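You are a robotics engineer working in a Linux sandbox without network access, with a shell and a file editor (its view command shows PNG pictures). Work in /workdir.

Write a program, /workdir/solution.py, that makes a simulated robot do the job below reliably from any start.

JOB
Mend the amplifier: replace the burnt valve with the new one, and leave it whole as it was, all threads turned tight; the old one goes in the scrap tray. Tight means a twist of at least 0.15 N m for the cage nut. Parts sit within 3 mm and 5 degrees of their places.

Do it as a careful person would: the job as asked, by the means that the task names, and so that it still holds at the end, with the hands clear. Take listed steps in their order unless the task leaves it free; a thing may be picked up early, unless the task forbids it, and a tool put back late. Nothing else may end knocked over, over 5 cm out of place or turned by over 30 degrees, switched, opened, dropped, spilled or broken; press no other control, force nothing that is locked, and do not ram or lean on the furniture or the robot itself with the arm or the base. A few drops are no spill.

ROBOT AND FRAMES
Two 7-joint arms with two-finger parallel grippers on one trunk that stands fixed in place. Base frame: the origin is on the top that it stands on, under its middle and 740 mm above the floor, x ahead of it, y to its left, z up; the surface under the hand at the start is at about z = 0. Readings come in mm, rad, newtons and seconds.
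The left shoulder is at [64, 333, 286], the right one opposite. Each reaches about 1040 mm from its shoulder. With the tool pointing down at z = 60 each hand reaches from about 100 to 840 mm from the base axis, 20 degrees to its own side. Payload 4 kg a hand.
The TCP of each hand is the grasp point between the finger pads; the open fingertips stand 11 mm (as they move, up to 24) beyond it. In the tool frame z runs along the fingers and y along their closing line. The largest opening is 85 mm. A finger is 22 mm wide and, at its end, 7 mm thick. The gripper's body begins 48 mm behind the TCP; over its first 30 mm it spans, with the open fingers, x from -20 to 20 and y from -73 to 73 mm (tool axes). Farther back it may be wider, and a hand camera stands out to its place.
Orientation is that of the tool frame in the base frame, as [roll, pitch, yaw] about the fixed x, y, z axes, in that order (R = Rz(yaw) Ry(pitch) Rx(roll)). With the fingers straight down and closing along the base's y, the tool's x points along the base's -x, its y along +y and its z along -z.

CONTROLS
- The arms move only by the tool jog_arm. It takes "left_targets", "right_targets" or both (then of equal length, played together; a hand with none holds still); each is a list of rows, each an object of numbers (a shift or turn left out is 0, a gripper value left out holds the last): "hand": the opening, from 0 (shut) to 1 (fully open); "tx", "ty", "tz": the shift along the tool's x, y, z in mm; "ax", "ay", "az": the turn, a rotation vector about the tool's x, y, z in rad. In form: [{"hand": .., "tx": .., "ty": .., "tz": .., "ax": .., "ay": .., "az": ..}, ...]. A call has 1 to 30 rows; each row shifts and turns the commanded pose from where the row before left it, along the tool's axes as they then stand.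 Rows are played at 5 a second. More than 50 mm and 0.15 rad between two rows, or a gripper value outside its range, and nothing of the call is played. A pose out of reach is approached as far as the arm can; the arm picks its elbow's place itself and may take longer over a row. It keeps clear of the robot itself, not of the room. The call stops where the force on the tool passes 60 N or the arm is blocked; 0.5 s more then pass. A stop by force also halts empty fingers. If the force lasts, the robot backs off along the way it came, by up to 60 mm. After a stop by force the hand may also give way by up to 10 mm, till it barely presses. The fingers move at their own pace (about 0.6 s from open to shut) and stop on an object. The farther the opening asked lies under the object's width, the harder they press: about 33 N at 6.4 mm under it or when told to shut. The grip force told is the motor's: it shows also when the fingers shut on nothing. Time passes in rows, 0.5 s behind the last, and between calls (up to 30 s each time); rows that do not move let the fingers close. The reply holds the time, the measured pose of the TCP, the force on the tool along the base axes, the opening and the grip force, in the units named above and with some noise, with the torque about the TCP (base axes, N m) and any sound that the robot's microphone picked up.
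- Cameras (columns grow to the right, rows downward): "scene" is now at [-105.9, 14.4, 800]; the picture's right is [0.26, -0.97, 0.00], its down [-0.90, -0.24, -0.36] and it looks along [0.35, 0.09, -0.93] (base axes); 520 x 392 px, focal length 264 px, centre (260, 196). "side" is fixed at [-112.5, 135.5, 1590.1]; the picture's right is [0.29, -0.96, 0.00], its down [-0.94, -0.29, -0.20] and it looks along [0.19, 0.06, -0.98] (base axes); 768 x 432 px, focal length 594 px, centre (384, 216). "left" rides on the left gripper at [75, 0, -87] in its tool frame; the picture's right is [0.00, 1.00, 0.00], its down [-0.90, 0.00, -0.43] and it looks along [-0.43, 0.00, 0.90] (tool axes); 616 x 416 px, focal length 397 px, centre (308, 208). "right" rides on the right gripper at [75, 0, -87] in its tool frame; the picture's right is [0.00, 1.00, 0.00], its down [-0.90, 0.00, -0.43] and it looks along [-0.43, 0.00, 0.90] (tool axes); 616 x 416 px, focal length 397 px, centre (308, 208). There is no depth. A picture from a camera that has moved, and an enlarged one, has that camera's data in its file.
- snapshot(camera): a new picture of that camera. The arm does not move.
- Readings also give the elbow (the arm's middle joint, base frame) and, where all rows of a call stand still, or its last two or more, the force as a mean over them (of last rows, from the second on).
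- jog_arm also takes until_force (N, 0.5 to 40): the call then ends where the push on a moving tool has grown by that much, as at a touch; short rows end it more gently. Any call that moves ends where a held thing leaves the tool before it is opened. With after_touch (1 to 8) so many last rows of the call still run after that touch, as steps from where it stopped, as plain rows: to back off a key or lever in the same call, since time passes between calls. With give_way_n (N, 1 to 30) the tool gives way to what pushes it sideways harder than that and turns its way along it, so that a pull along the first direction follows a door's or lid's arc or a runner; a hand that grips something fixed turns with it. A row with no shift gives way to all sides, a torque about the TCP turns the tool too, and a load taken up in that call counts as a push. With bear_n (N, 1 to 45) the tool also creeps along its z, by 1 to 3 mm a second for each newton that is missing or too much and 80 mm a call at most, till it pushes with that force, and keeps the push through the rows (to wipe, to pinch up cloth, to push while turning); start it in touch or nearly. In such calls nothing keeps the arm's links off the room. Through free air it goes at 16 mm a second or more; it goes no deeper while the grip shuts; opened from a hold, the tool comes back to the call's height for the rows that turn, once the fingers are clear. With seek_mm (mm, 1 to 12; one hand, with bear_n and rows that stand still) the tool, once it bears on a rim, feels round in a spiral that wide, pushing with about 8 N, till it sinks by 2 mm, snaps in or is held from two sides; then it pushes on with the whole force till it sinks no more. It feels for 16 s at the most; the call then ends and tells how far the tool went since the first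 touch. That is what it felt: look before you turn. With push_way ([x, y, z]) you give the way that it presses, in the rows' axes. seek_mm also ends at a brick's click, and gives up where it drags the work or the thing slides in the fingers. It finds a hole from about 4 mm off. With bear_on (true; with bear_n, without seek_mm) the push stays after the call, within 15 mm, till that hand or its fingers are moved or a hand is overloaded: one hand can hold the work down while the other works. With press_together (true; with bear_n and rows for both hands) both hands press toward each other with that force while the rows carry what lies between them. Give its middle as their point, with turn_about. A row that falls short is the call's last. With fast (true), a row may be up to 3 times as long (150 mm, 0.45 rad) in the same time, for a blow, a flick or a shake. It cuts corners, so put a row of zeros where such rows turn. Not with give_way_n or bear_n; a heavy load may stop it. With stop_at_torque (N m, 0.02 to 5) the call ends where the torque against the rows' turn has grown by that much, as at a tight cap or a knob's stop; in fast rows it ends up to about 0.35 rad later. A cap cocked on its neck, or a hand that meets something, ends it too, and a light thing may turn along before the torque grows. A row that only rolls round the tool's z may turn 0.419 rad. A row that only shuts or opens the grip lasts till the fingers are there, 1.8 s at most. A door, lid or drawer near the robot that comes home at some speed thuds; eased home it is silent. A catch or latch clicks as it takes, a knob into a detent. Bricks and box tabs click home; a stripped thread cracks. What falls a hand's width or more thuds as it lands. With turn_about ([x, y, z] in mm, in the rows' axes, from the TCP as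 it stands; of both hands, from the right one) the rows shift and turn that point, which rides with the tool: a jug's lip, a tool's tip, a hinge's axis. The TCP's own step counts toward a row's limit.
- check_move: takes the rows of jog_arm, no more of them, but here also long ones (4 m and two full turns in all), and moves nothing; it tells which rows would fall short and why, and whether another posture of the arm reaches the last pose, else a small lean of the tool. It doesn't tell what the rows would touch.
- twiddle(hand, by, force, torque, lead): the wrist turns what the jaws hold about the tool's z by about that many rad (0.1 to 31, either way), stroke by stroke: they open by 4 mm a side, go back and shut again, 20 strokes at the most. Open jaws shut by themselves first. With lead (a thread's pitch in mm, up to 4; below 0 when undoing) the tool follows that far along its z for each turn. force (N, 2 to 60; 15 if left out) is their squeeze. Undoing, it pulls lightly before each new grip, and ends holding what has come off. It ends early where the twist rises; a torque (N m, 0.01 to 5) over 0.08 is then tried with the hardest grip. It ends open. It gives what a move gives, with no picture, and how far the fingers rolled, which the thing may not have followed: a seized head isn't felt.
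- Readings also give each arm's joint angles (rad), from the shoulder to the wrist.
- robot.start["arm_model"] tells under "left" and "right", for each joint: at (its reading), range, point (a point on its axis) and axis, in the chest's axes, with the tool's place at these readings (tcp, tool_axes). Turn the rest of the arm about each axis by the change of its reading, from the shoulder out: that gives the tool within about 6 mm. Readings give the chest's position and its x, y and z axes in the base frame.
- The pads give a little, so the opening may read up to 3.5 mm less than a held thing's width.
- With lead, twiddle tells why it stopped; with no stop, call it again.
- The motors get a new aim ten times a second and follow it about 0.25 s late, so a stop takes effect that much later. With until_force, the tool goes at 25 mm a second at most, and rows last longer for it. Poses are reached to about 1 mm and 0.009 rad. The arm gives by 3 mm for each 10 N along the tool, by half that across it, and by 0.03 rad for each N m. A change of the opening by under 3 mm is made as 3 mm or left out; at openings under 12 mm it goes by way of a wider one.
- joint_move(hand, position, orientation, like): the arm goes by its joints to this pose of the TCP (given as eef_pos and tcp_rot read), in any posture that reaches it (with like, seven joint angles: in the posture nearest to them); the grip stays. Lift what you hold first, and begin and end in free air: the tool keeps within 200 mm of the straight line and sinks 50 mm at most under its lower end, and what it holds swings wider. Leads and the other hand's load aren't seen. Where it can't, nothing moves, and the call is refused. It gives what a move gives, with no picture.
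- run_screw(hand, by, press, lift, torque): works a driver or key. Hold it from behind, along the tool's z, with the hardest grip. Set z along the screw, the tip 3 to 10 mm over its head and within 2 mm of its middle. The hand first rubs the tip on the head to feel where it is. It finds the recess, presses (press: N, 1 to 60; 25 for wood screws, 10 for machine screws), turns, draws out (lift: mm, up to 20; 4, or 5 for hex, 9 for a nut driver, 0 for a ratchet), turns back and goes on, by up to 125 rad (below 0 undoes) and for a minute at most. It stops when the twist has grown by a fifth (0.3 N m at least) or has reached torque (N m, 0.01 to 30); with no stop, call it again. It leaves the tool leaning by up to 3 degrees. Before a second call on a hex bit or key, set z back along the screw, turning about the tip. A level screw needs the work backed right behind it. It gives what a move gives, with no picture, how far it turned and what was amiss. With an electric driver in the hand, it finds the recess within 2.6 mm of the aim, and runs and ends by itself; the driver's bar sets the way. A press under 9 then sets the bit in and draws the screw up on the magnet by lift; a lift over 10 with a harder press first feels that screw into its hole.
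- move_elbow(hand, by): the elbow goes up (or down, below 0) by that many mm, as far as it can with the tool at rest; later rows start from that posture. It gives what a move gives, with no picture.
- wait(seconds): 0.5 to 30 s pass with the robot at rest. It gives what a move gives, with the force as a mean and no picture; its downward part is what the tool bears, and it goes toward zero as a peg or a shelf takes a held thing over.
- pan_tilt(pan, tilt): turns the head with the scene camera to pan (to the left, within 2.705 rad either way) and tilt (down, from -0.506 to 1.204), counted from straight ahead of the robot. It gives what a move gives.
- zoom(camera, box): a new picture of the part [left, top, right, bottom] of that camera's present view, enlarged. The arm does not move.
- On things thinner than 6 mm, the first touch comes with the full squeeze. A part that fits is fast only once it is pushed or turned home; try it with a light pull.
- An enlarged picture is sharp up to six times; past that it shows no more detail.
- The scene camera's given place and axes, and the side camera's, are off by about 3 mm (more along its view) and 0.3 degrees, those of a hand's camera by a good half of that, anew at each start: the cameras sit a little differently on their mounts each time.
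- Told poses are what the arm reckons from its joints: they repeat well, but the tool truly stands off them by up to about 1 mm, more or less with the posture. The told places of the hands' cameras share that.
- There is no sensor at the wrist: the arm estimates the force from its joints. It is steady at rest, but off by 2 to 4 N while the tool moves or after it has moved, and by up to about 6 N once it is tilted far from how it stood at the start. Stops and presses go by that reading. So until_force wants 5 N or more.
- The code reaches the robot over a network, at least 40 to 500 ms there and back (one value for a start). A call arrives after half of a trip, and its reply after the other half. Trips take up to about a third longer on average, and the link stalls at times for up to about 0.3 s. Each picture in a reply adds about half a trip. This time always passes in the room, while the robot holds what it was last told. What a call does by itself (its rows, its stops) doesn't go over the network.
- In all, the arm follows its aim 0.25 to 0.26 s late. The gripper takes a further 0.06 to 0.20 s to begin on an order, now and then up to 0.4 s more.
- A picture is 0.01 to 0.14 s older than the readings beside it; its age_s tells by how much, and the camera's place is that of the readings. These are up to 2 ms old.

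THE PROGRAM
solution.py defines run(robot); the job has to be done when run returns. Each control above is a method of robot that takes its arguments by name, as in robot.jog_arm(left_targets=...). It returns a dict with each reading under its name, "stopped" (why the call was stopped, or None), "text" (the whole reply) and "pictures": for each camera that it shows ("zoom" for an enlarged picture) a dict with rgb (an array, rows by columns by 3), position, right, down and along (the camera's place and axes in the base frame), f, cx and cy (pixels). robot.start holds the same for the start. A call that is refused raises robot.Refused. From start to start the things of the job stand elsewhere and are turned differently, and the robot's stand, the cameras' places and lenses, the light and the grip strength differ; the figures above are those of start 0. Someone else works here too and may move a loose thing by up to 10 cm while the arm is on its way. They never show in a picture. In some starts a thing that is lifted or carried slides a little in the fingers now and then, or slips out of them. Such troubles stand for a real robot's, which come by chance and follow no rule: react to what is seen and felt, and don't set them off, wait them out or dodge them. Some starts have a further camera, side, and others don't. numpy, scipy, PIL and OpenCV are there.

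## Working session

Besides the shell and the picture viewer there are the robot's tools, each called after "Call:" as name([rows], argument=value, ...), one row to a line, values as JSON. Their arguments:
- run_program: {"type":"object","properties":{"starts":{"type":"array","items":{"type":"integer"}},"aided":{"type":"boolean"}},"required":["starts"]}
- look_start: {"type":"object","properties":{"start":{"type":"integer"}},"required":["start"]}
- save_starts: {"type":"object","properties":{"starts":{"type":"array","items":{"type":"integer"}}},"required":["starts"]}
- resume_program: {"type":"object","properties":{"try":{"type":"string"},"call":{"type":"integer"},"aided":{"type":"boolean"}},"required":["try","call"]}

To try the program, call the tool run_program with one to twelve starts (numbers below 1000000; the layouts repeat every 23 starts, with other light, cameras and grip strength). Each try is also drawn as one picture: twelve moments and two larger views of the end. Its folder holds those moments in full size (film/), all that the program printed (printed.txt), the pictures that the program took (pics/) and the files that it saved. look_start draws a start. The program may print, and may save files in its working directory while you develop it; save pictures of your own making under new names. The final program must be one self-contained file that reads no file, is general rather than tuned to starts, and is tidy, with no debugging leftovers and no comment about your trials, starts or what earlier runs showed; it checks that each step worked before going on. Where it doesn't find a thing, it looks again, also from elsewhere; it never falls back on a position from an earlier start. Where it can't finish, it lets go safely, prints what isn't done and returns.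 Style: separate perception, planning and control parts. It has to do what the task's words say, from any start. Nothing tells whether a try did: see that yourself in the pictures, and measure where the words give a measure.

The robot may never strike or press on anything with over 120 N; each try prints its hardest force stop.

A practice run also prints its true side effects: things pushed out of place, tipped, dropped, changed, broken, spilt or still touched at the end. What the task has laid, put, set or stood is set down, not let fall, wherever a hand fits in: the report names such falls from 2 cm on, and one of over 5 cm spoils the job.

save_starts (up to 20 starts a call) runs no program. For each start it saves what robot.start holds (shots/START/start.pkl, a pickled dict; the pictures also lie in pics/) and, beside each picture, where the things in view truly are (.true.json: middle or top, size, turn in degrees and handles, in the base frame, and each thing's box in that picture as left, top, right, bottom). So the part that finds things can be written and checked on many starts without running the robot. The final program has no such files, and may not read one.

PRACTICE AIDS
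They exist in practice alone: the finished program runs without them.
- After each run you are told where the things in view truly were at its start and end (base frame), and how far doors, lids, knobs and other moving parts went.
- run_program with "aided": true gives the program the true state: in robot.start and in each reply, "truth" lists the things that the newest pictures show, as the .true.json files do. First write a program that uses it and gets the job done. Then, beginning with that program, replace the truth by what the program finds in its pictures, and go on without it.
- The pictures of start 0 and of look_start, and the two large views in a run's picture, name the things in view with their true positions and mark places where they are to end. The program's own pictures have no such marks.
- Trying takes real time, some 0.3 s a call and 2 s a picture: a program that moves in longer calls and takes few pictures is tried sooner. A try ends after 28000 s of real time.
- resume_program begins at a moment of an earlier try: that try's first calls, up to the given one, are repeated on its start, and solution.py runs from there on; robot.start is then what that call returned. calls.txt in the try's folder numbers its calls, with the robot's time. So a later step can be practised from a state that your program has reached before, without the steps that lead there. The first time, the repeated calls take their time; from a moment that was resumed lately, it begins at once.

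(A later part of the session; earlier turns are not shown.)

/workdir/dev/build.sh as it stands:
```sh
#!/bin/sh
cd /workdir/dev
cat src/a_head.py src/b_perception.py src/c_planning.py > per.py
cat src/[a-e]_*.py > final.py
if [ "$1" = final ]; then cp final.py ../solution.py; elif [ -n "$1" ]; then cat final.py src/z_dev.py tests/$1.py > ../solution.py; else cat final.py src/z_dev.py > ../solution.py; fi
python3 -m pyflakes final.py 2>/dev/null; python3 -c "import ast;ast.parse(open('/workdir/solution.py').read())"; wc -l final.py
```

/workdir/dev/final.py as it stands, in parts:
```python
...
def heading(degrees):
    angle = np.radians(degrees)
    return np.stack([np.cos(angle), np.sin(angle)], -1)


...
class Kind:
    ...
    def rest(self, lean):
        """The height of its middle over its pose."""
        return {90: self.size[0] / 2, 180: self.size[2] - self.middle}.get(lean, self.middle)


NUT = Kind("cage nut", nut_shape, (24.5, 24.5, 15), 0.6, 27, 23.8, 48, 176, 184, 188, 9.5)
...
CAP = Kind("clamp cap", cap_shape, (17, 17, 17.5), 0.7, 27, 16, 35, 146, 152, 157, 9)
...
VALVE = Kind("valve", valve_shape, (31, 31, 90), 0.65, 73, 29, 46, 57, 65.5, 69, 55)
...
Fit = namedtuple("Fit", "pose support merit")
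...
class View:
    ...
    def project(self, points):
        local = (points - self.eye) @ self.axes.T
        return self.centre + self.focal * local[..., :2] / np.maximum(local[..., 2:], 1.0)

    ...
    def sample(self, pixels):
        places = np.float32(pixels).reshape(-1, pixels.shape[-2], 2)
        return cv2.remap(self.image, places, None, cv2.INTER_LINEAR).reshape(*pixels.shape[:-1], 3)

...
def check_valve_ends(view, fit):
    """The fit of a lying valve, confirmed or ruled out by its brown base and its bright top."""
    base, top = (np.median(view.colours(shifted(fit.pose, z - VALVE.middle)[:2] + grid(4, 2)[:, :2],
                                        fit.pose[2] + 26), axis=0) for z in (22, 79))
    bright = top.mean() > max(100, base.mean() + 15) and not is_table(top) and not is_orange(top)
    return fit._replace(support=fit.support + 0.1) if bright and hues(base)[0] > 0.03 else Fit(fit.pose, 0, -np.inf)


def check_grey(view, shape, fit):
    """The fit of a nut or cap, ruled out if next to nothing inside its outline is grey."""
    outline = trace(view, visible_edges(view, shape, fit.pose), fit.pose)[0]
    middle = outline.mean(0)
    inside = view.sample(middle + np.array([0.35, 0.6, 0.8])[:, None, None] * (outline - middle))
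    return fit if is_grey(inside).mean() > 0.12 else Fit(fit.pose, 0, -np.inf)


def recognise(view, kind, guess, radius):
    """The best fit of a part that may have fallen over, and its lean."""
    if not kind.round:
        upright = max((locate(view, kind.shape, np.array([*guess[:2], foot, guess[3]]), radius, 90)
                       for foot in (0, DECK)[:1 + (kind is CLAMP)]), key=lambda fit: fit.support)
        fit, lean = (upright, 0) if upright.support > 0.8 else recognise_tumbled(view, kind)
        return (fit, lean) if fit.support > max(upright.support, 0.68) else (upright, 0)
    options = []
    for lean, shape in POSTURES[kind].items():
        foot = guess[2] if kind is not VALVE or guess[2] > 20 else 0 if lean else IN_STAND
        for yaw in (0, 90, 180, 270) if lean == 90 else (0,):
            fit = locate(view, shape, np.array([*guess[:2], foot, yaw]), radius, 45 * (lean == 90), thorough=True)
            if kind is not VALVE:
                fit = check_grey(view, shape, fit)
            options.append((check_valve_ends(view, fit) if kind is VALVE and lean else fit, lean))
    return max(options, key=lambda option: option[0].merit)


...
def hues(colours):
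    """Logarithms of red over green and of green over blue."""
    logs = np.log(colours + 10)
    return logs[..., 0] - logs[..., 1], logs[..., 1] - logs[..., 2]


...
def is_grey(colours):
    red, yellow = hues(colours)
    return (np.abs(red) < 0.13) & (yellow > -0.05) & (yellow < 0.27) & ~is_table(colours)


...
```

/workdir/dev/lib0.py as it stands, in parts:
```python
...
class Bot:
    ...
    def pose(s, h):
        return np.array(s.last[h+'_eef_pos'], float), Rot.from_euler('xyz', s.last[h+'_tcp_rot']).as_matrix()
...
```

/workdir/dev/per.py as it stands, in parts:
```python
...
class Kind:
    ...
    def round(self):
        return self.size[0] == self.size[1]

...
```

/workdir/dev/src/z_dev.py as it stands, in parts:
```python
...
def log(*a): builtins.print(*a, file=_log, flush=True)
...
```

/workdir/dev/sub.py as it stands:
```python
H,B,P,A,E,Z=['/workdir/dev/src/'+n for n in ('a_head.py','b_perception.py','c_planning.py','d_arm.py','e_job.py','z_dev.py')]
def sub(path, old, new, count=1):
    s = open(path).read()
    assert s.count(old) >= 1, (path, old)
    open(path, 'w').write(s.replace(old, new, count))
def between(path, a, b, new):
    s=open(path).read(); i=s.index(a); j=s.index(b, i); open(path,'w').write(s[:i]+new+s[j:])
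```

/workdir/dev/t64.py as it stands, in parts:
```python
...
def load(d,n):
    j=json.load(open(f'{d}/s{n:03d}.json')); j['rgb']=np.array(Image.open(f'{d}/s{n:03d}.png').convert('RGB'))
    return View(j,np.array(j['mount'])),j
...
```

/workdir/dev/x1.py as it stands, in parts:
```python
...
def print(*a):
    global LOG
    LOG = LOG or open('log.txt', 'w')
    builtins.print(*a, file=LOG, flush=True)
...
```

```bash
cd /workdir/dev && cat > t69.py <<'EOF'
import pickle, numpy as np
L=pickle.load(open('feat.pkl','rb'))
T=[x for x in L if x['ok']]; F=[x for x in L if not x['ok']]
print(len(T),len(F))
def rep(name,fn):
    print(f'{name:60s} true kept {sum(fn(x["f"]) for x in T)}/{len(T)}  false kept {sum(fn(x["f"]) for x in F)}/{len(F)}')
rep('along<0.06',lambda f:f['bar_along']<0.06)
rep('along<0.085',lambda f:f['bar_along']<0.085)
rep('bright 70-185',lambda f:70<f['bar_bright']<185)
rep('std>0.06',lambda f:f['bar_std']>0.06)
rep('hue',lambda f:abs(f['bar_red']+0.02)<0.1 and 0.05<f['bar_yel']<0.24)
rep('along<0.06 & std>0.06',lambda f:f['bar_along']<0.06 and f['bar_std']>0.06)
rep('along<0.5*std',lambda f:f['bar_along']<0.5*f['bar_std'])
rep('along<0.4*std',lambda f:f['bar_along']<0.4*f['bar_std'])
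rep('along<0.3*std',lambda f:f['bar_along']<0.3*f['bar_std'])
rep('along<0.4*std & bright',lambda f:f['bar_along']<0.4*f['bar_std'] and 70<f['bar_bright']<185)
rep('along<0.4*std & bright & hue',lambda f:f['bar_along']<0.4*f['bar_std'] and 70<f['bar_bright']<185 and abs(f['bar_red']+0.02)<0.1 and 0.05<f['bar_yel']<0.24)
rep('along<0.06 & bright',lambda f:f['bar_along']<0.06 and 70<f['bar_bright']<185)
rep('along<0.06 & bright & std',lambda f:f['bar_along']<0.06 and 70<f['bar_bright']<185 and f['bar_std']>0.06)
rep('all',lambda f:f['bar_along']<0.06 and 70<f['bar_bright']<185 and f['bar_std']>0.06 and abs(f['bar_red']+0.02)<0.1 and 0.05<f['bar_yel']<0.24)
import collections
print(collections.Counter(x['d'] for x in T))
EOF
python3 t69.py
```

```text
170 232
along<0.06                                                   true kept 169/170  false kept 97/232
along<0.085                                                  true kept 170/170  false kept 120/232
bright 70-185                                                true kept 170/170  false kept 144/232
std>0.06                                                     true kept 170/170  false kept 205/232
hue                                                          true kept 170/170  false kept 158/232
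along<0.06 & std>0.06                                        true kept 169/170  false kept 70/232
along<0.5*std                                                true kept 170/170  false kept 119/232
along<0.4*std                                                true kept 170/170  false kept 97/232
along<0.3*std                                                true kept 170/170  false kept 77/232
along<0.4*std & bright                                       true kept 170/170  false kept 60/232
along<0.4*std & bright & hue                                 true kept 170/170  false kept 43/232
along<0.06 & bright                                          true kept 169/170  false kept 56/232
along<0.06 & bright & std                                    true kept 169/170  false kept 40/232
all                                                          true kept 169/170  false kept 32/232
Counter({'/workdir/runs/053_start85': 16, '/workdir/runs/031_start5': 11, '/workdir/runs/054_start94': 11, '/workdir/runs/032_start8': 9, '/workdir/runs/053_start89': 9, '/workdir/runs/054_start95': 9, '/workdir/runs/053_start84': 8, '/workdir/runs/053_start86': 8, '/workdir/runs/054_start98': 8, '/workdir/runs/031_start1': 7, '/workdir/runs/036_start6': 6, '/workdir/runs/054_start90': 6, '/workdir/runs/054_start97': 6, '/workdir/runs/032_start6': 5, '/workdir/runs/036_start2': 5, '/workdir/runs/053_start87': 4, '/workdir/runs/053_start91': 4, '/workdir/runs/054_start88': 4, '/workdir/runs/054_start93': 4, '/workdir/runs/032_start2': 3, '/workdir/runs/032_start3': 3, '/workdir/runs/036_start0': 3, '/workdir/runs/050_start77': 3, '/workdir/runs/050_start83': 3, '/workdir/runs/053_start90': 3, '/workdir/runs/032_start0': 2, '/workdir/runs/047_start69': 2, '/workdir/runs/049_start208': 2, '/workdir/runs/053_start88':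 2, '/workdir/runs/054_start91': 2, '/workdir/runs/054_start92': 2})
```

```bash
cd /workdir/dev && cat >> t69.py <<'EOF'
print()
rep('along<0.3*std & bright',lambda f:f['bar_along']<0.3*f['bar_std'] and 70<f['bar_bright']<185)
rep('along<0.3*std & bright & hue',lambda f:f['bar_along']<0.3*f['bar_std'] and 70<f['bar_bright']<185 and abs(f['bar_red']+0.02)<0.1 and 0.05<f['bar_yel']<0.24)
rep('along<0.33*std & bright & std',lambda f:f['bar_along']<0.33*f['bar_std'] and 70<f['bar_bright']<185 and f['bar_std']>0.06)
rep('along<0.33*std & bright & std & grey',lambda f:f['bar_along']<0.33*f['bar_std'] and 70<f['bar_bright']<185 and f['bar_std']>0.06 and abs(f['bar_red'])<0.13 and -0.05<f['bar_yel']<0.27)
rep('along<0.33*std & bright & std & hue',lambda f:f['bar_along']<0.33*f['bar_std'] and 70<f['bar_bright']<185 and f['bar_std']>0.06 and abs(f['bar_red']+0.02)<0.1 and 0.05<f['bar_yel']<0.24)
print(np.percentile([x['f']['bar_along']/x['f']['bar_std'] for x in T],[50,90,97,99,100]))
import cv2
K=[x for x in F if x['f']['bar_along']<0.33*x['f']['bar_std'] and 70<x['f']['bar_bright']<185 and x['f']['bar_std']>0.06 and abs(x['f']['bar_red'])<0.13 and -0.05<x['f']['bar_yel']<0.27]
print(K[0]['crop'].shape, K[0]['crop'].dtype)
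tiles=[cv2.resize(np.uint8(np.clip(x['crop'],0,255)),(120,120)) for x in K]
while len(tiles)%8: tiles.append(np.zeros((120,120,3),np.uint8))
M=np.vstack([np.hstack(tiles[i:i+8]) for i in range(0,len(tiles),8)])
cv2.imwrite('false_left.png',M[...,::-1])
for i,x in enumerate(K): print(i,x['d'][-11:],x['n'],np.round(x['p']),round(x['f']['sup'],2))
EOF
python3 t69.py | tail -50
```

```text
along<0.3*std                                                true kept 170/170  false kept 77/232
along<0.4*std & bright                                       true kept 170/170  false kept 60/232
along<0.4*std & bright & hue                                 true kept 170/170  false kept 43/232
along<0.06 & bright                                          true kept 169/170  false kept 56/232
along<0.06 & bright & std                                    true kept 169/170  false kept 40/232
all                                                          true kept 169/170  false kept 32/232
Counter({'/workdir/runs/053_start85': 16, '/workdir/runs/031_start5': 11, '/workdir/runs/054_start94': 11, '/workdir/runs/032_start8': 9, '/workdir/runs/053_start89': 9, '/workdir/runs/054_start95': 9, '/workdir/runs/053_start84': 8, '/workdir/runs/053_start86': 8, '/workdir/runs/054_start98': 8, '/workdir/runs/031_start1': 7, '/workdir/runs/036_start6': 6, '/workdir/runs/054_start90': 6, '/workdir/runs/054_start97': 6, '/workdir/runs/032_start6': 5, '/workdir/runs/036_start2': 5, '/workdir/runs/053_start87': 4, '/workdir/runs/053_start91': 4, '/workdir/runs/054_start88': 4, '/workdir/runs/054_start93': 4, '/workdir/runs/032_start2': 3, '/workdir/runs/032_start3': 3, '/workdir/runs/036_start0': 3, '/workdir/runs/050_start77': 3, '/workdir/runs/050_start83': 3, '/workdir/runs/053_start90': 3, '/workdir/runs/032_start0':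 2, '/workdir/runs/047_start69': 2, '/workdir/runs/049_start208': 2, '/workdir/runs/053_start88': 2, '/workdir/runs/054_start91': 2, '/workdir/runs/054_start92': 2})

along<0.3*std & bright                                       true kept 170/170  false kept 44/232
along<0.3*std & bright & hue                                 true kept 170/170  false kept 30/232
along<0.33*std & bright & std                                true kept 170/170  false kept 43/232
along<0.33*std & bright & std & grey                         true kept 170/170  false kept 35/232
along<0.33*std & bright & std & hue                          true kept 170/170  false kept 30/232
[0.05194904 0.09975491 0.16080801 0.18737692 0.24987946]
(43, 46, 3) uint8
0 /031_start1 24 [ 186. -122.   -0.  315.] 0.61
1 /031_start1 64 [   2. -403.    0.  -44.] 0.66
2 /031_start1 72 [203. -86.  -0. 100.] 0.74
3 /031_start1 72 [ 875. -482.   -0.  223.] 0.62
4 /031_start1 82 [ 876. -703.   -0.  222.] 0.66
5 /031_start1 82 [ 174. -640.    0.  142.] 0.65
6 /031_start4 18 [ 120. -508.    0.  142.] 0.64
7 /031_start4 44 [ -12. -432.   -0.  -43.] 0.62
8 /031_start5 18 [ 167. -524.    0.  141.] 0.65
9 /031_start5 23 [110. -93.   0.  71.] 0.65
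10 /031_start5 28 [ 179. -629.    0.  141.] 0.65
11 /031_start5 33 [211. -73.  -0. 279.] 0.62
12 /031_start5 33 [217. -47.   0.  93.] 0.78
13 /031_start5 33 [280. -62. 100. 279.] 0.7
14 /031_start5 33 [ 180. -408.    0.  141.] 0.65
15 /031_start5 52 [ 216. -549.    0.  141.] 0.65
16 /032_start2 98 [305. -82.  22.  -2.] 0.66
17 /032_start3 18 [ 306. -107.   22.  -25.] 0.71
18 /032_start6 30 [258. -96.  22. -26.] 0.76
19 /032_start6 48 [192. -65.  -0. 105.] 0.7
20 /032_start6 48 [192. -65.  -0. 104.] 0.72
21 /032_start6 53 [198. -65.   0.   1.] 0.61
22 /032_start6 53 [253. -68. 100. 268.] 0.66
23 /032_start6 58 [192. -72.  -0. -24.] 0.75
24 /032_start6 71 [   2. -394.   -0.  288.] 0.68
25 /032_start6 72 [   0. -394.   -0.  288.] 0.65
26 /036_start2 43 [302. 113. 122.  30.] 0.61
27 /036_start6 57 [258. -87.  22. 326.] 0.73
28 037_start36 17 [ 182. -143.   -0.  114.] 0.6
29 045_start11 17 [ 290. -172.    0.   86.] 0.83
30 053_start84 28 [222. 187.  55.  12.] 0.66
31 053_start85 25 [ 54.  85.   0. -23.] 0.7
32 053_start85 78 [ 54. -50.   0. 106.] 0.83
33 053_start90 33 [140.  10.  55.  30.] 0.65
34 053_start91 33 [298.  41.  -0. 131.] 0.61
```

```bash
cd /workdir/dev && cat > e14.py <<'EOF'
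from sub import *
sub(B,'''def recognise(view, kind, guess, radius):
''','''def check_barrel(view, fit):
    """The fit of a lying nut, ruled out unless its barrel is grey and shades round its axis but not along it."""
    axis, centre = np.append(heading(fit.pose[3]), 0), fit.pose[:3] + [0, 0, NUT.rest(90)]
    across = np.cross(axis, view.eye - centre)
    across /= np.linalg.norm(across)
    arc = NUT.rest(90) * heading(np.linspace(-55, 55, 12)) @ [np.cross(across, axis), across]
    barrel = view.sample(view.project(centre + arc + np.linspace(-4, 3.5, 6)[:, None, None] * axis))
    shade, colour = np.log(barrel + 10).mean(-1), np.median(barrel, axis=(0, 1))
    curved = shade.std() > max(3 * np.median(shade.std(0)), 0.06)
    return fit if curved and is_grey(colour) and 65 < colour.mean() < 190 else Fit(fit.pose, 0, -np.inf)


def recognise(view, kind, guess, radius):
''')
sub(B,'''            if kind is not VALVE:
                fit = check_grey(view, shape, fit)
            options.append((check_valve_ends(view, fit) if kind is VALVE and lean else fit, lean))
''','''            if lean == 90 and kind is not CAP:
                fit = (check_barrel if kind is NUT else check_valve_ends)(view, fit)
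            options.append((fit if kind is VALVE else check_grey(view, shape, fit), lean))
''')
EOF
python3 e14.py && ./build.sh offstud && cat > t70.py <<'EOF'
import pickle
from t64 import *
L=pickle.load(open('feat.pkl','rb')); last=None; c={True:[0,0],False:[0,0]}
for x in L:
    if last!=(x['d'],x['n']): v,j=load(x['d'],x['n']); last=(x['d'],x['n'])
    k=check_barrel(v,Fit(x['p'],1,1)).support; c[x['ok']][0]+=k; c[x['ok']][1]+=1
print(c)
EOF
python3 t70.py; cat tests/offstud.py; awk 'length>120' final.py
```

```text
1848 final.py
{True: [155, 170], False: [27, 232]}

# test: the nuts only; each is first let go beside its stud
_steps = Job.steps
def steps(s):
    st = _steps(s)
    return st[:3] + st[-2:]
Job.steps = steps
_enter = Job.enter; _done = set()
def enter(s, part):
    if part.kind is not NUT or id(part) in _done: return _enter(s, part)
    _done.add(id(part))
    rng = np.random.default_rng(int(abs(s.amplifier[0]*1000+part.offset)))
    off = heading(rng.uniform(0, 360))*rng.uniform(2.5, 4)
    s.watch_hold(s.hover(part, NUT.rim+25)); home = s.home(part)
    s.bring(np.array([*(home[:2]+off), NUT.rim+6, home[3]]))
    s.arm.feel(s.tcp_height(NUT.home-8), force=6, step=2)
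    log('INJECT', off, s.held_pose())
    return True
Job.enter = enter
```

```bash
cd /workdir/dev && cat > e15.py <<'EOF'
from sub import *
sub(B,'''    shade, colour = np.log(barrel + 10).mean(-1), np.median(barrel, axis=(0, 1))
    curved = shade.std() > max(3 * np.median(shade.std(0)), 0.06)
    return fit if curved and is_grey(colour) and 65 < colour.mean() < 190 else Fit(fit.pose, 0, -np.inf)
''','''    shade, (red, yellow) = np.log(barrel + 10).mean(-1), np.median(hues(barrel), axis=(1, 2))
    curved = shade.std() > max(3 * np.median(shade.std(0)), 0.06)
    steely = abs(red + 0.02) < 0.11 and abs(yellow - 0.14) < 0.11 and 65 < np.median(barrel) < 190
    return fit if curved and steely else Fit(fit.pose, 0, -np.inf)
''')
sub(B,'its barrel is grey and shades','its barrel is steely and shades')
EOF
python3 e15.py && ./build.sh offstud && python3 t70.py; awk 'length>120' final.py
```

```text
1849 final.py
{True: [170, 170], False: [34, 232]}
```

Call:
run_program(starts=[92,94,96,85,86,87,84,90], aided=true)

```text
start 92: the program ran to its end; ended at 803 s after 350 calls; force stops 0; side effects: none; picture: runs/055_start92/film.png
truly, at the start (base frame, mm): amplifier chassis middle [186.0, 109.0, 94.0], turned -88.0 degrees; valve cage middle [143.0, 107.0, 128.0], turned -88.0 degrees; new valve middle [175.0, -76.0, 55.0], turned -180.0 degrees; cage nut middle [140.0, 203.0, 184.0], turned -88.0 degrees; cage nut middle [146.0, 11.0, 184.0], turned -88.0 degrees; scrap tray top [30.0, -151.0, 2.0], turned -95.0 degrees; amplifier leaflet middle [426.0, 497.0, 133.0], turned -105.0 degrees; valve stand middle [175.0, -106.0, 11.0], turned -90.0 degrees
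truly, at the end (base frame, mm): amplifier chassis middle [186.0, 109.0, 94.0], turned -88.0 degrees; valve cage middle [143.0, 107.0, 127.0], turned -88.0 degrees; new valve middle [175.0, -76.0, 55.0], turned -180.0 degrees; cage nut middle [139.0, 203.0, 183.0], turned 8.0 degrees; cage nut middle [146.0, 11.0, 183.0], turned 73.0 degrees; scrap tray top [30.0, -151.0, 2.0], turned -95.0 degrees; valve stand middle [175.0, -106.0, 11.0], turned -90.0 degrees; amplifier leaflet middle [426.0, 497.0, 133.0], turned -105.0 degrees; scrap tray middle [30.0, -151.0, 18.0], turned -95.0 degrees
The amplifier is mended.

start 94: the program ran to its end; ended at 781 s after 300 calls; force stops 0; side effects: none; picture: runs/055_start94/film.png
truly, at the start (base frame, mm): amplifier chassis middle [229.0, 157.0, 94.0], turned -97.0 degrees; valve cage middle [186.0, 162.0, 128.0], turned -97.0 degrees; new valve middle [313.0, -66.0, 55.0], turned 156.0 degrees; cage nut middle [197.0, 257.0, 184.0], turned -97.0 degrees; cage nut middle [175.0, 67.0, 184.0], turned -97.0 degrees; scrap tray top [137.0, -133.0, 2.0], turned -67.0 degrees; valve stand middle [301.0, -93.0, 11.0], turned -114.0 degrees; amplifier leaflet middle [490.0, 528.0, 133.0], turned -91.0 degrees; scrap tray middle [137.0, -133.0, 18.0], turned -67.0 degrees
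truly, at the end (base frame, mm): amplifier chassis middle [229.0, 157.0, 94.0], turned -97.0 degrees; valve cage middle [186.0, 162.0, 128.0], turned -97.0 degrees; new valve middle [313.0, -66.0, 55.0], turned 156.0 degrees; cage nut middle [197.0, 257.0, 183.0], turned 21.0 degrees; cage nut middle [175.0, 67.0, 183.0], turned -58.0 degrees; scrap tray top [137.0, -133.0, 2.0], turned -67.0 degrees; valve stand middle [301.0, -93.0, 11.0], turned -114.0 degrees; scrap tray middle [137.0, -133.0, 18.0], turned -67.0 degrees; amplifier leaflet middle [490.0, 528.0, 133.0], turned -91.0 degrees
The amplifier is mended.

start 96: the program ran to its end; ended at 1291 s after 367 calls; force stops 0; side effects: none; picture: runs/055_start96/film.png
truly, at the start (base frame, mm): amplifier chassis middle [236.0, 142.0, 94.0], turned -86.0 degrees; valve cage middle [193.0, 139.0, 128.0], turned -86.0 degrees; new valve middle [208.0, -51.0, 55.0], turned -142.0 degrees; cage nut middle [186.0, 235.0, 184.0], turned -86.0 degrees; cage nut middle [200.0, 43.0, 184.0], turned -86.0 degrees; scrap tray top [40.0, -165.0, 2.0], turned -66.0 degrees; valve stand middle [226.0, -74.0, 11.0], turned -52.0 degrees
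truly, at the end (base frame, mm): amplifier chassis middle [236.0, 142.0, 94.0], turned -86.0 degrees; valve cage middle [193.0, 139.0, 127.0], turned -86.0 degrees; new valve middle [205.0, -57.0, 55.0], turned -130.0 degrees; cage nut middle [186.0, 235.0, 183.0], turned 164.0 degrees; cage nut middle [200.0, 43.0, 183.0], turned -46.0 degrees; scrap tray top [40.0, -165.0, 2.0], turned -66.0 degrees; valve stand middle [226.0, -76.0, 11.0], turned -53.0 degrees; scrap tray middle [40.0, -165.0, 18.0], turned -66.0 degrees; amplifier leaflet middle [479.0, 481.0, 133.0], turned -89.0 degrees
The amplifier is mended.

start 85: the program ran to its end; ended at 824 s after 308 calls; force stops 0; side effects: none; picture: runs/055_start85/film.png
truly, at the start (base frame, mm): amplifier chassis middle [170.0, 85.0, 94.0], turned -83.0 degrees; valve cage middle [127.0, 79.0, 128.0], turned -83.0 degrees; new valve middle [336.0, -5.0, 55.0], turned 169.0 degrees; cage nut middle [115.0, 175.0, 184.0], turned -83.0 degrees; cage nut middle [140.0, -16.0, 184.0], turned -83.0 degrees; scrap tray top [39.0, -174.0, 2.0], turned -68.0 degrees; valve stand middle [331.0, -35.0, 11.0], turned -101.0 degrees
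truly, at the end (base frame, mm): amplifier chassis middle [170.0, 85.0, 94.0], turned -83.0 degrees; valve cage middle [127.0, 79.0, 127.0], turned -83.0 degrees; new valve middle [336.0, -5.0, 55.0], turned 169.0 degrees; cage nut middle [115.0, 175.0, 183.0], turned 85.0 degrees; cage nut middle [140.0, -16.0, 183.0], turned 115.0 degrees; scrap tray top [39.0, -174.0, 2.0], turned -68.0 degrees; valve stand middle [331.0, -35.0, 11.0], turned -101.0 degrees; amplifier leaflet middle [401.0, 508.0, 133.0], turned -83.0 degrees; scrap tray middle [39.0, -174.0, 18.0], turned -68.0 degrees
The amplifier is mended.

start 86: the program ran to its end; ended at 886 s after 370 calls; force stops 0; side effects: none; picture: runs/055_start86/film.png
truly, at the start (base frame, mm): amplifier chassis middle [209.0, 110.0, 94.0], turned -96.0 degrees; valve cage middle [167.0, 114.0, 128.0], turned -96.0 degrees; new valve middle [263.0, -95.0, 55.0], turned 159.0 degrees; cage nut middle [176.0, 210.0, 184.0], turned -96.0 degrees; cage nut middle [157.0, 19.0, 184.0], turned -96.0 degrees; scrap tray top [87.0, -180.0, 2.0], turned -93.0 degrees; valve stand middle [252.0, -123.0, 11.0], turned -111.0 degrees
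truly, at the end (base frame, mm): amplifier chassis middle [209.0, 110.0, 94.0], turned -96.0 degrees; valve cage middle [167.0, 114.0, 127.0], turned -96.0 degrees; new valve middle [263.0, -95.0, 55.0], turned 159.0 degrees; cage nut middle [176.0, 210.0, 183.0], turned 86.0 degrees; cage nut middle [157.0, 19.0, 183.0], turned 46.0 degrees; scrap tray top [87.0, -180.0, 2.0], turned -93.0 degrees; valve stand middle [252.0, -123.0, 11.0], turned -111.0 degrees; scrap tray middle [87.0, -180.0, 18.0], turned -93.0 degrees; amplifier leaflet middle [483.0, 493.0, 133.0], turned -90.0 degrees
The amplifier is mended.

start 87: the program ran to its end; ended at 918 s after 402 calls; force stops 0; side effects: none; picture: runs/055_start87/film.png
truly, at the start (base frame, mm): amplifier chassis middle [195.0, 115.0, 94.0], turned -92.0 degrees; valve cage middle [152.0, 117.0, 128.0], turned -92.0 degrees; new valve middle [260.0, -88.0, 55.0], turned -164.0 degrees; cage nut middle [155.0, 213.0, 184.0], turned -92.0 degrees; cage nut middle [148.0, 21.0, 184.0], turned -92.0 degrees; scrap tray top [75.0, -159.0, 2.0], turned -78.0 degrees
truly, at the end (base frame, mm): amplifier chassis middle [195.0, 115.0, 94.0], turned -92.0 degrees; valve cage middle [152.0, 117.0, 128.0], turned -92.0 degrees; new valve middle [260.0, -88.0, 55.0], turned -164.0 degrees; cage nut middle [155.0, 213.0, 184.0], turned 99.0 degrees; cage nut middle [148.0, 21.0, 183.0], turned -54.0 degrees; scrap tray top [75.0, -159.0, 2.0], turned -78.0 degrees; valve stand middle [269.0, -117.0, 11.0], turned -74.0 degrees; scrap tray middle [75.0, -159.0, 18.0], turned -78.0 degrees; amplifier leaflet middle [451.0, 576.0, 133.0], turned -91.0 degrees
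The amplifier is mended.

start 84: the program ran to its end; ended at 874 s after 383 calls; force stops 0; side effects: none; picture: runs/055_start84/film.png
truly, at the start (base frame, mm): amplifier chassis middle [204.0, 78.0, 94.0], turned -90.0 degrees; valve cage middle [161.0, 78.0, 128.0], turned -90.0 degrees; new valve middle [265.0, -171.0, 55.0], turned -162.0 degrees; cage nut middle [160.0, 174.0, 184.0], turned -90.0 degrees; cage nut middle [162.0, -18.0, 184.0], turned -90.0 degrees; scrap tray top [53.0, -171.0, 2.0], turned -89.0 degrees; valve stand middle [274.0, -200.0, 11.0], turned -72.0 degrees
truly, at the end (base frame, mm): amplifier chassis middle [204.0, 78.0, 94.0], turned -90.0 degrees; valve cage middle [161.0, 78.0, 128.0], turned -90.0 degrees; new valve middle [265.0, -171.0, 55.0], turned -162.0 degrees; cage nut middle [161.0, 174.0, 183.0], turned 82.0 degrees; cage nut middle [162.0, -18.0, 183.0], turned -52.0 degrees; scrap tray top [53.0, -171.0, 2.0], turned -89.0 degrees; valve stand middle [274.0, -200.0, 11.0], turned -72.0 degrees; scrap tray middle [53.0, -171.0, 18.0], turned -89.0 degrees; amplifier leaflet middle [463.0, 466.0, 133.0], turned -90.0 degrees
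The amplifier is mended.

start 90: the program ran to its end; ended at 1027 s after 380 calls; force stops 0; side effects: none; picture: runs/055_start90/film.png
truly, at the start (base frame, mm): amplifier chassis middle [192.0, 120.0, 94.0], turned -72.0 degrees; valve cage middle [151.0, 107.0, 128.0], turned -72.0 degrees; new valve middle [179.0, -135.0, 55.0], turned -170.0 degrees; cage nut middle [122.0, 198.0, 184.0], turned -72.0 degrees; cage nut middle [180.0, 15.0, 184.0], turned -72.0 degrees; scrap tray top [61.0, -152.0, 2.0], turned -91.0 degrees; valve stand middle [184.0, -165.0, 11.0], turned -80.0 degrees
truly, at the end (base frame, mm): amplifier chassis middle [192.0, 120.0, 94.0], turned -72.0 degrees; valve cage middle [151.0, 107.0, 127.0], turned -72.0 degrees; new valve middle [179.0, -135.0, 55.0], turned -170.0 degrees; cage nut middle [122.0, 198.0, 183.0], turned 39.0 degrees; cage nut middle [180.0, 15.0, 183.0], turned 29.0 degrees; scrap tray top [61.0, -152.0, 2.0], turned -91.0 degrees; valve stand middle [184.0, -165.0, 11.0], turned -80.0 degrees; scrap tray middle [61.0, -152.0, 18.0], turned -91.0 degrees; amplifier leaflet middle [452.0, 480.0, 133.0], turned -94.0 degrees
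The amplifier is mended.
```

```bash
cd /workdir/dev && ./build.sh final && cmp final.py ../solution.py && awk 'length>120' ../solution.py | wc -l && rm -rf old/src_056 && cp -r src old/src_056 && cp ../solution.py old/solution_056.py && grep -nE "truth|open\(|pickle|log\(f|INJECT|import os|print\(" ../solution.py; ls ../runs | tail -3
```

```text
1849 final.py
0
1843:        print(f"Stopped: {reason}. Not done: {'; '.join(step[0] for step in steps)}.")
1847:        print(f"The hand could not be withdrawn: {reason}.")
1849:        print("The amplifier is mended.")
055_start92
055_start94
055_start96
```

Call:
run_program(starts=[236,237,238,239,240,241,242,243,244,245,246,247])

```text
start 236: the program ran to its end; ended at 1097 s after 486 calls; force stops 0; side effects: none; picture: runs/056_start236/film.png
truly, at the start (base frame, mm): amplifier chassis middle [236.0, 134.0, 94.0], turned -68.0 degrees; valve cage middle [196.0, 118.0, 128.0], turned -68.0 degrees; good valve middle [185.0, 144.0, 102.0], turned -68.0 degrees; new valve middle [271.0, -79.0, 55.0], turned 152.0 degrees; cage nut middle [160.0, 207.0, 184.0], turned -68.0 degrees; cage nut middle [232.0, 29.0, 184.0], turned -68.0 degrees; burnt valve middle [206.0, 92.0, 102.0], turned -68.0 degrees; scrap tray top [64.0, -166.0, 2.0], turned -59.0 degrees; valve stand middle [257.0, -105.0, 11.0], turned -118.0 degrees
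truly, at the end (base frame, mm): amplifier chassis middle [236.0, 134.0, 94.0], turned -68.0 degrees; valve cage middle [196.0, 119.0, 128.0], turned -68.0 degrees; good valve middle [185.0, 144.0, 102.0], turned -68.0 degrees; new valve middle [206.0, 92.0, 102.0], turned 174.0 degrees; cage nut middle [160.0, 207.0, 184.0], turned 109.0 degrees; cage nut middle [232.0, 29.0, 183.0], turned 26.0 degrees; burnt valve middle [65.0, -165.0, 19.0], turned -114.0 degrees; scrap tray top [64.0, -166.0, 2.0], turned -59.0 degrees; valve stand middle [257.0, -105.0, 11.0], turned -119.0 degrees; scrap tray middle [64.0, -166.0, 18.0], turned -59.0 degrees; amplifier leaflet middle [465.0, 556.0, 133.0], turned -77.0 degrees
The amplifier is mended.

start 237: the program ran to its end; ended at 705 s after 356 calls; force stops 0; side effects: none; picture: runs/056_start237/film.png
truly, at the start (base frame, mm): amplifier chassis middle [181.0, 73.0, 94.0], turned -92.0 degrees; valve cage middle [138.0, 75.0, 128.0], turned -92.0 degrees; new valve middle [208.0, -220.0, 55.0], turned 165.0 degrees; cage nut middle [141.0, 170.0, 184.0], turned -92.0 degrees; cage nut middle [135.0, -21.0, 184.0], turned -92.0 degrees; scrap tray top [29.0, -180.0, 2.0], turned -93.0 degrees; amplifier leaflet middle [414.0, 362.0, 133.0], turned -93.0 degrees
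truly, at the end (base frame, mm): amplifier chassis middle [181.0, 73.0, 94.0], turned -92.0 degrees; valve clamp middle [138.0, 75.0, 154.0], turned -92.0 degrees; valve cage middle [344.0, -10.0, 47.0], turned -99.0 degrees; good valve middle [139.0, 103.0, 102.0], turned -92.0 degrees; new valve middle [137.0, 47.0, 102.0], turned 128.0 degrees; cage nut middle [351.0, -210.0, 8.0], turned 127.0 degrees; cage nut middle [471.0, -244.0, 8.0], turned 19.0 degrees; burnt valve middle [34.0, -180.0, 19.0], turned -84.0 degrees; scrap tray top [29.0, -180.0, 2.0], turned -93.0 degrees; valve stand middle [200.0, -249.0, 11.0], turned -105.0 degrees; scrap tray middle [29.0, -180.0, 18.0], turned -93.0 degrees; amplifier leaflet middle [414.0, 362.0, 133.0], turned -93.0 degrees
Stopped: the cage lies where the hand cannot get at it. Not done: put back a cage; put back a cage nut; put back a cage nut.

start 238: the program ran to its end; ended at 1092 s after 475 calls; force stops 0; side effects: none; picture: runs/056_start238/film.png
truly, at the start (base frame, mm): amplifier chassis middle [182.0, 115.0, 94.0], turned -98.0 degrees; valve cage middle [139.0, 121.0, 128.0], turned -98.0 degrees; new valve middle [249.0, -175.0, 55.0], turned -175.0 degrees; cage nut middle [152.0, 217.0, 184.0], turned -98.0 degrees; cage nut middle [126.0, 26.0, 184.0], turned -98.0 degrees; scrap tray top [75.0, -175.0, 2.0], turned -98.0 degrees; valve stand middle [251.0, -205.0, 11.0], turned -85.0 degrees
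truly, at the end (base frame, mm): amplifier chassis middle [182.0, 115.0, 94.0], turned -98.0 degrees; valve cage middle [139.0, 122.0, 127.0], turned -98.0 degrees; new valve middle [135.0, 94.0, 102.0], turned 177.0 degrees; cage nut middle [152.0, 216.0, 183.0], turned 64.0 degrees; cage nut middle [126.0, 26.0, 183.0], turned -4.0 degrees; burnt valve middle [81.0, -163.0, 19.0], turned -124.0 degrees; scrap tray top [75.0, -175.0, 2.0], turned -98.0 degrees; valve stand middle [251.0, -205.0, 11.0], turned -85.0 degrees; scrap tray middle [75.0, -175.0, 18.0], turned -98.0 degrees; amplifier leaflet middle [454.0, 482.0, 133.0], turned -84.0 degrees
The amplifier is mended.

start 239: the program ran to its end; ended at 1124 s after 480 calls; force stops 0; side effects: none; picture: runs/056_start239/film.png
truly, at the start (base frame, mm): amplifier chassis middle [200.0, 134.0, 94.0], turned -91.0 degrees; valve cage middle [157.0, 135.0, 128.0], turned -91.0 degrees; new valve middle [338.0, -60.0, 55.0], turned 180.0 degrees; cage nut middle [159.0, 231.0, 184.0], turned -91.0 degrees; cage nut middle [155.0, 39.0, 184.0], turned -91.0 degrees; scrap tray top [53.0, -153.0, 2.0], turned -82.0 degrees; amplifier leaflet middle [443.0, 459.0, 133.0], turned -81.0 degrees; valve stand middle [338.0, -90.0, 11.0], turned -90.0 degrees
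truly, at the end (base frame, mm): amplifier chassis middle [200.0, 134.0, 94.0], turned -91.0 degrees; valve cage middle [157.0, 136.0, 128.0], turned -91.0 degrees; new valve middle [157.0, 107.0, 102.0], turned 179.0 degrees; cage nut middle [159.0, 231.0, 184.0], turned 76.0 degrees; cage nut middle [155.0, 39.0, 183.0], turned 2.0 degrees; burnt valve middle [57.0, -142.0, 19.0], turned -110.0 degrees; scrap tray top [53.0, -153.0, 2.0], turned -82.0 degrees; valve stand middle [338.0, -90.0, 11.0], turned -90.0 degrees; scrap tray middle [53.0, -153.0, 18.0], turned -82.0 degrees; amplifier leaflet middle [443.0, 459.0, 133.0], turned -81.0 degrees
The amplifier is mended.

start 240: the program ran to its end; ended at 1024 s after 517 calls; force stops 0; side effects: none; picture: runs/056_start240/film.png
truly, at the start (base frame, mm): amplifier chassis middle [219.0, 125.0, 94.0], turned -98.0 degrees; valve cage middle [176.0, 131.0, 128.0], turned -98.0 degrees; new valve middle [280.0, -125.0, 55.0], turned 171.0 degrees; cage nut middle [189.0, 226.0, 184.0], turned -98.0 degrees; cage nut middle [164.0, 36.0, 184.0], turned -98.0 degrees; scrap tray top [135.0, -132.0, 2.0], turned -104.0 degrees; valve stand middle [276.0, -155.0, 11.0], turned -99.0 degrees; scrap tray middle [135.0, -132.0, 18.0], turned -104.0 degrees; amplifier leaflet middle [499.0, 396.0, 133.0], turned -92.0 degrees
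truly, at the end (base frame, mm): amplifier chassis middle [219.0, 125.0, 94.0], turned -98.0 degrees; valve cage middle [177.0, 131.0, 128.0], turned -97.0 degrees; new valve middle [173.0, 103.0, 102.0], turned 163.0 degrees; cage nut middle [189.0, 226.0, 183.0], turned 67.0 degrees; cage nut middle [164.0, 36.0, 183.0], turned -5.0 degrees; burnt valve middle [134.0, -143.0, 19.0], turned -140.0 degrees; scrap tray top [135.0, -132.0, 2.0], turned -104.0 degrees; valve stand middle [276.0, -155.0, 11.0], turned -99.0 degrees; scrap tray middle [135.0, -132.0, 18.0], turned -104.0 degrees
The amplifier is mended.

start 241: the program ran to its end; ended at 976 s after 466 calls; force stops 0; side effects: none; picture: runs/056_start241/film.png
truly, at the start (base frame, mm): amplifier chassis middle [189.0, 136.0, 94.0], turned -92.0 degrees; valve cage middle [146.0, 137.0, 128.0], turned -92.0 degrees; good valve middle [147.0, 165.0, 102.0], turned -92.0 degrees; new valve middle [266.0, -85.0, 55.0], turned 161.0 degrees; cage nut middle [149.0, 233.0, 184.0], turned -92.0 degrees; cage nut middle [143.0, 42.0, 184.0], turned -92.0 degrees; burnt valve middle [146.0, 110.0, 102.0], turned -92.0 degrees; scrap tray top [66.0, -156.0, 2.0], turned -108.0 degrees; amplifier leaflet middle [408.0, 533.0, 133.0], turned -76.0 degrees; valve stand middle [256.0, -113.0, 11.0], turned -109.0 degrees
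truly, at the end (base frame, mm): amplifier chassis middle [189.0, 136.0, 94.0], turned -92.0 degrees; valve cage middle [147.0, 138.0, 127.0], turned -92.0 degrees; good valve middle [147.0, 166.0, 102.0], turned -92.0 degrees; new valve middle [146.0, 110.0, 102.0], turned 159.0 degrees; cage nut middle [149.0, 233.0, 183.0], turned 72.0 degrees; cage nut middle [143.0, 42.0, 183.0], turned 3.0 degrees; burnt valve middle [67.0, -152.0, 19.0], turned -115.0 degrees; scrap tray top [66.0, -156.0, 2.0], turned -108.0 degrees; valve stand middle [256.0, -113.0, 11.0], turned -109.0 degrees; amplifier leaflet middle [408.0, 533.0, 133.0], turned -76.0 degrees; scrap tray middle [66.0, -156.0, 18.0], turned -108.0 degrees
The amplifier is mended.

start 242: the program ran to its end; ended at 1062 s after 473 calls; force stops 0; side effects: none; picture: runs/056_start242/film.png
truly, at the start (base frame, mm): amplifier chassis middle [198.0, 72.0, 94.0], turned -85.0 degrees; valve cage middle [155.0, 68.0, 128.0], turned -85.0 degrees; new valve middle [189.0, -135.0, 55.0], turned -175.0 degrees; cage nut middle [147.0, 164.0, 184.0], turned -85.0 degrees; cage nut middle [163.0, -27.0, 184.0], turned -85.0 degrees; scrap tray top [48.0, -179.0, 2.0], turned -101.0 degrees; valve stand middle [192.0, -165.0, 11.0], turned -85.0 degrees
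truly, at the end (base frame, mm): amplifier chassis middle [198.0, 72.0, 94.0], turned -85.0 degrees; valve cage middle [155.0, 68.0, 127.0], turned -85.0 degrees; new valve middle [157.0, 40.0, 102.0], turned -170.0 degrees; cage nut middle [147.0, 164.0, 183.0], turned 92.0 degrees; cage nut middle [163.0, -27.0, 183.0], turned 8.0 degrees; burnt valve middle [49.0, -188.0, 19.0], turned -103.0 degrees; scrap tray top [48.0, -179.0, 2.0], turned -101.0 degrees; valve stand middle [192.0, -165.0, 11.0], turned -85.0 degrees; scrap tray middle [48.0, -179.0, 18.0], turned -101.0 degrees
The amplifier is mended.

start 243: the program ran to its end; ended at 1118 s after 473 calls; force stops 0; side effects: none; picture: runs/056_start243/film.png
truly, at the start (base frame, mm): amplifier chassis middle [210.0, 88.0, 94.0], turned -94.0 degrees; valve cage middle [168.0, 91.0, 128.0], turned -94.0 degrees; new valve middle [212.0, -121.0, 55.0], turned -150.0 degrees; cage nut middle [174.0, 187.0, 184.0], turned -94.0 degrees; cage nut middle [161.0, -5.0, 184.0], turned -94.0 degrees; scrap tray top [57.0, -162.0, 2.0], turned -75.0 degrees
truly, at the end (base frame, mm): amplifier chassis middle [210.0, 88.0, 94.0], turned -94.0 degrees; valve cage middle [168.0, 91.0, 127.0], turned -94.0 degrees; new valve middle [166.0, 63.0, 103.0], turned -154.0 degrees; cage nut middle [174.0, 187.0, 183.0], turned 68.0 degrees; cage nut middle [161.0, -5.0, 183.0], turned -6.0 degrees; burnt valve middle [62.0, -160.0, 19.0], turned -115.0 degrees; scrap tray top [57.0, -162.0, 2.0], turned -75.0 degrees; valve stand middle [227.0, -147.0, 11.0], turned -60.0 degrees; scrap tray middle [57.0, -162.0, 18.0], turned -75.0 degrees
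The amplifier is mended.

start 244: the program ran to its end; ended at 1204 s after 485 calls; force stops 0; side effects: none; picture: runs/056_start244/film.png
truly, at the start (base frame, mm): amplifier chassis middle [197.0, 143.0, 94.0], turned -91.0 degrees; valve cage middle [154.0, 143.0, 128.0], turned -91.0 degrees; new valve middle [344.0, -45.0, 55.0], turned 167.0 degrees; cage nut middle [156.0, 239.0, 184.0], turned -91.0 degrees; cage nut middle [153.0, 47.0, 184.0], turned -91.0 degrees; scrap tray top [183.0, -127.0, 2.0], turned -96.0 degrees; amplifier leaflet middle [417.0, 397.0, 133.0], turned -89.0 degrees; valve stand middle [337.0, -74.0, 11.0], turned -103.0 degrees; scrap tray middle [183.0, -127.0, 18.0], turned -96.0 degrees
truly, at the end (base frame, mm): amplifier chassis middle [197.0, 142.0, 94.0], turned -91.0 degrees; valve cage middle [155.0, 143.0, 127.0], turned -91.0 degrees; new valve middle [154.0, 115.0, 102.0], turned 166.0 degrees; cage nut middle [156.0, 239.0, 183.0], turned 70.0 degrees; cage nut middle [153.0, 47.0, 183.0], turned 2.0 degrees; burnt valve middle [182.0, -122.0, 19.0], turned -115.0 degrees; scrap tray top [183.0, -127.0, 2.0], turned -96.0 degrees; valve stand middle [337.0, -74.0, 11.0], turned -103.0 degrees; scrap tray middle [183.0, -127.0, 18.0], turned -96.0 degrees; amplifier leaflet middle [417.0, 397.0, 133.0], turned -89.0 degrees
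The amplifier is mended.

start 245: the program ran to its end; ended at 999 s after 484 calls; force stops 0; side effects: none; picture: runs/056_start245/film.png
truly, at the start (base frame, mm): amplifier chassis middle [204.0, 78.0, 94.0], turned -90.0 degrees; valve cage middle [161.0, 78.0, 128.0], turned -90.0 degrees; new valve middle [265.0, -171.0, 55.0], turned -162.0 degrees; cage nut middle [161.0, 174.0, 184.0], turned -90.0 degrees; cage nut middle [162.0, -18.0, 184.0], turned -90.0 degrees; scrap tray top [53.0, -171.0, 2.0], turned -89.0 degrees
truly, at the end (base frame, mm): amplifier chassis middle [204.0, 78.0, 94.0], turned -90.0 degrees; valve cage middle [161.0, 78.0, 127.0], turned -90.0 degrees; new valve middle [161.0, 50.0, 102.0], turned -161.0 degrees; cage nut middle [161.0, 174.0, 183.0], turned 97.0 degrees; cage nut middle [162.0, -18.0, 183.0], turned -3.0 degrees; burnt valve middle [53.0, -167.0, 19.0], turned -116.0 degrees; scrap tray top [53.0, -171.0, 2.0], turned -89.0 degrees; valve stand middle [274.0, -200.0, 11.0], turned -72.0 degrees; scrap tray middle [53.0, -171.0, 18.0], turned -89.0 degrees; amplifier leaflet middle [463.0, 466.0, 133.0], turned -90.0 degrees
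The amplifier is mended.

start 246: the program ran to its end; ended at 1106 s after 516 calls; force stops 0; side effects: none; picture: runs/056_start246/film.png
truly, at the start (base frame, mm): amplifier chassis middle [170.0, 85.0, 94.0], turned -83.0 degrees; valve cage middle [127.0, 79.0, 128.0], turned -83.0 degrees; good valve middle [124.0, 107.0, 102.0], turned -83.0 degrees; new valve middle [337.0, -5.0, 55.0], turned 169.0 degrees; cage nut middle [115.0, 175.0, 184.0], turned -83.0 degrees; cage nut middle [140.0, -16.0, 184.0], turned -83.0 degrees; burnt valve middle [131.0, 52.0, 102.0], turned -83.0 degrees; scrap tray top [39.0, -174.0, 2.0], turned -68.0 degrees; valve stand middle [331.0, -34.0, 11.0], turned -101.0 degrees
truly, at the end (base frame, mm): amplifier chassis middle [170.0, 85.0, 94.0], turned -83.0 degrees; valve cage middle [127.0, 79.0, 127.0], turned -82.0 degrees; good valve middle [124.0, 107.0, 102.0], turned -83.0 degrees; new valve middle [131.0, 52.0, 102.0], turned -168.0 degrees; cage nut middle [115.0, 175.0, 183.0], turned 90.0 degrees; cage nut middle [140.0, -16.0, 183.0], turned 2.0 degrees; burnt valve middle [41.0, -169.0, 19.0], turned -109.0 degrees; scrap tray top [39.0, -174.0, 2.0], turned -68.0 degrees; valve stand middle [331.0, -34.0, 11.0], turned -101.0 degrees; amplifier leaflet middle [401.0, 508.0, 133.0], turned -83.0 degrees; scrap tray middle [39.0, -174.0, 18.0], turned -68.0 degrees
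The amplifier is mended.

start 247: the program ran to its end; ended at 1120 s after 469 calls; force stops 0; side effects: none; picture: runs/056_start247/film.png
truly, at the start (base frame, mm): amplifier chassis middle [209.0, 110.0, 94.0], turned -96.0 degrees; valve cage middle [167.0, 114.0, 128.0], turned -96.0 degrees; new valve middle [263.0, -95.0, 55.0], turned 159.0 degrees; cage nut middle [176.0, 210.0, 184.0], turned -96.0 degrees; cage nut middle [157.0, 19.0, 184.0], turned -96.0 degrees; scrap tray top [87.0, -180.0, 2.0], turned -93.0 degrees; valve stand middle [252.0, -123.0, 11.0], turned -111.0 degrees; amplifier leaflet middle [483.0, 493.0, 133.0], turned -90.0 degrees
truly, at the end (base frame, mm): amplifier chassis middle [209.0, 110.0, 94.0], turned -96.0 degrees; valve cage middle [166.0, 115.0, 127.0], turned -96.0 degrees; new valve middle [164.0, 86.0, 102.0], turned 153.0 degrees; cage nut middle [176.0, 210.0, 183.0], turned 69.0 degrees; cage nut middle [157.0, 19.0, 183.0], turned -8.0 degrees; burnt valve middle [90.0, -180.0, 19.0], turned -113.0 degrees; scrap tray top [87.0, -180.0, 2.0], turned -93.0 degrees; valve stand middle [252.0, -123.0, 11.0], turned -111.0 degrees; scrap tray middle [87.0, -180.0, 18.0], turned -93.0 degrees; amplifier leaflet middle [483.0, 493.0, 133.0], turned -90.0 degrees
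The amplifier is mended.
```

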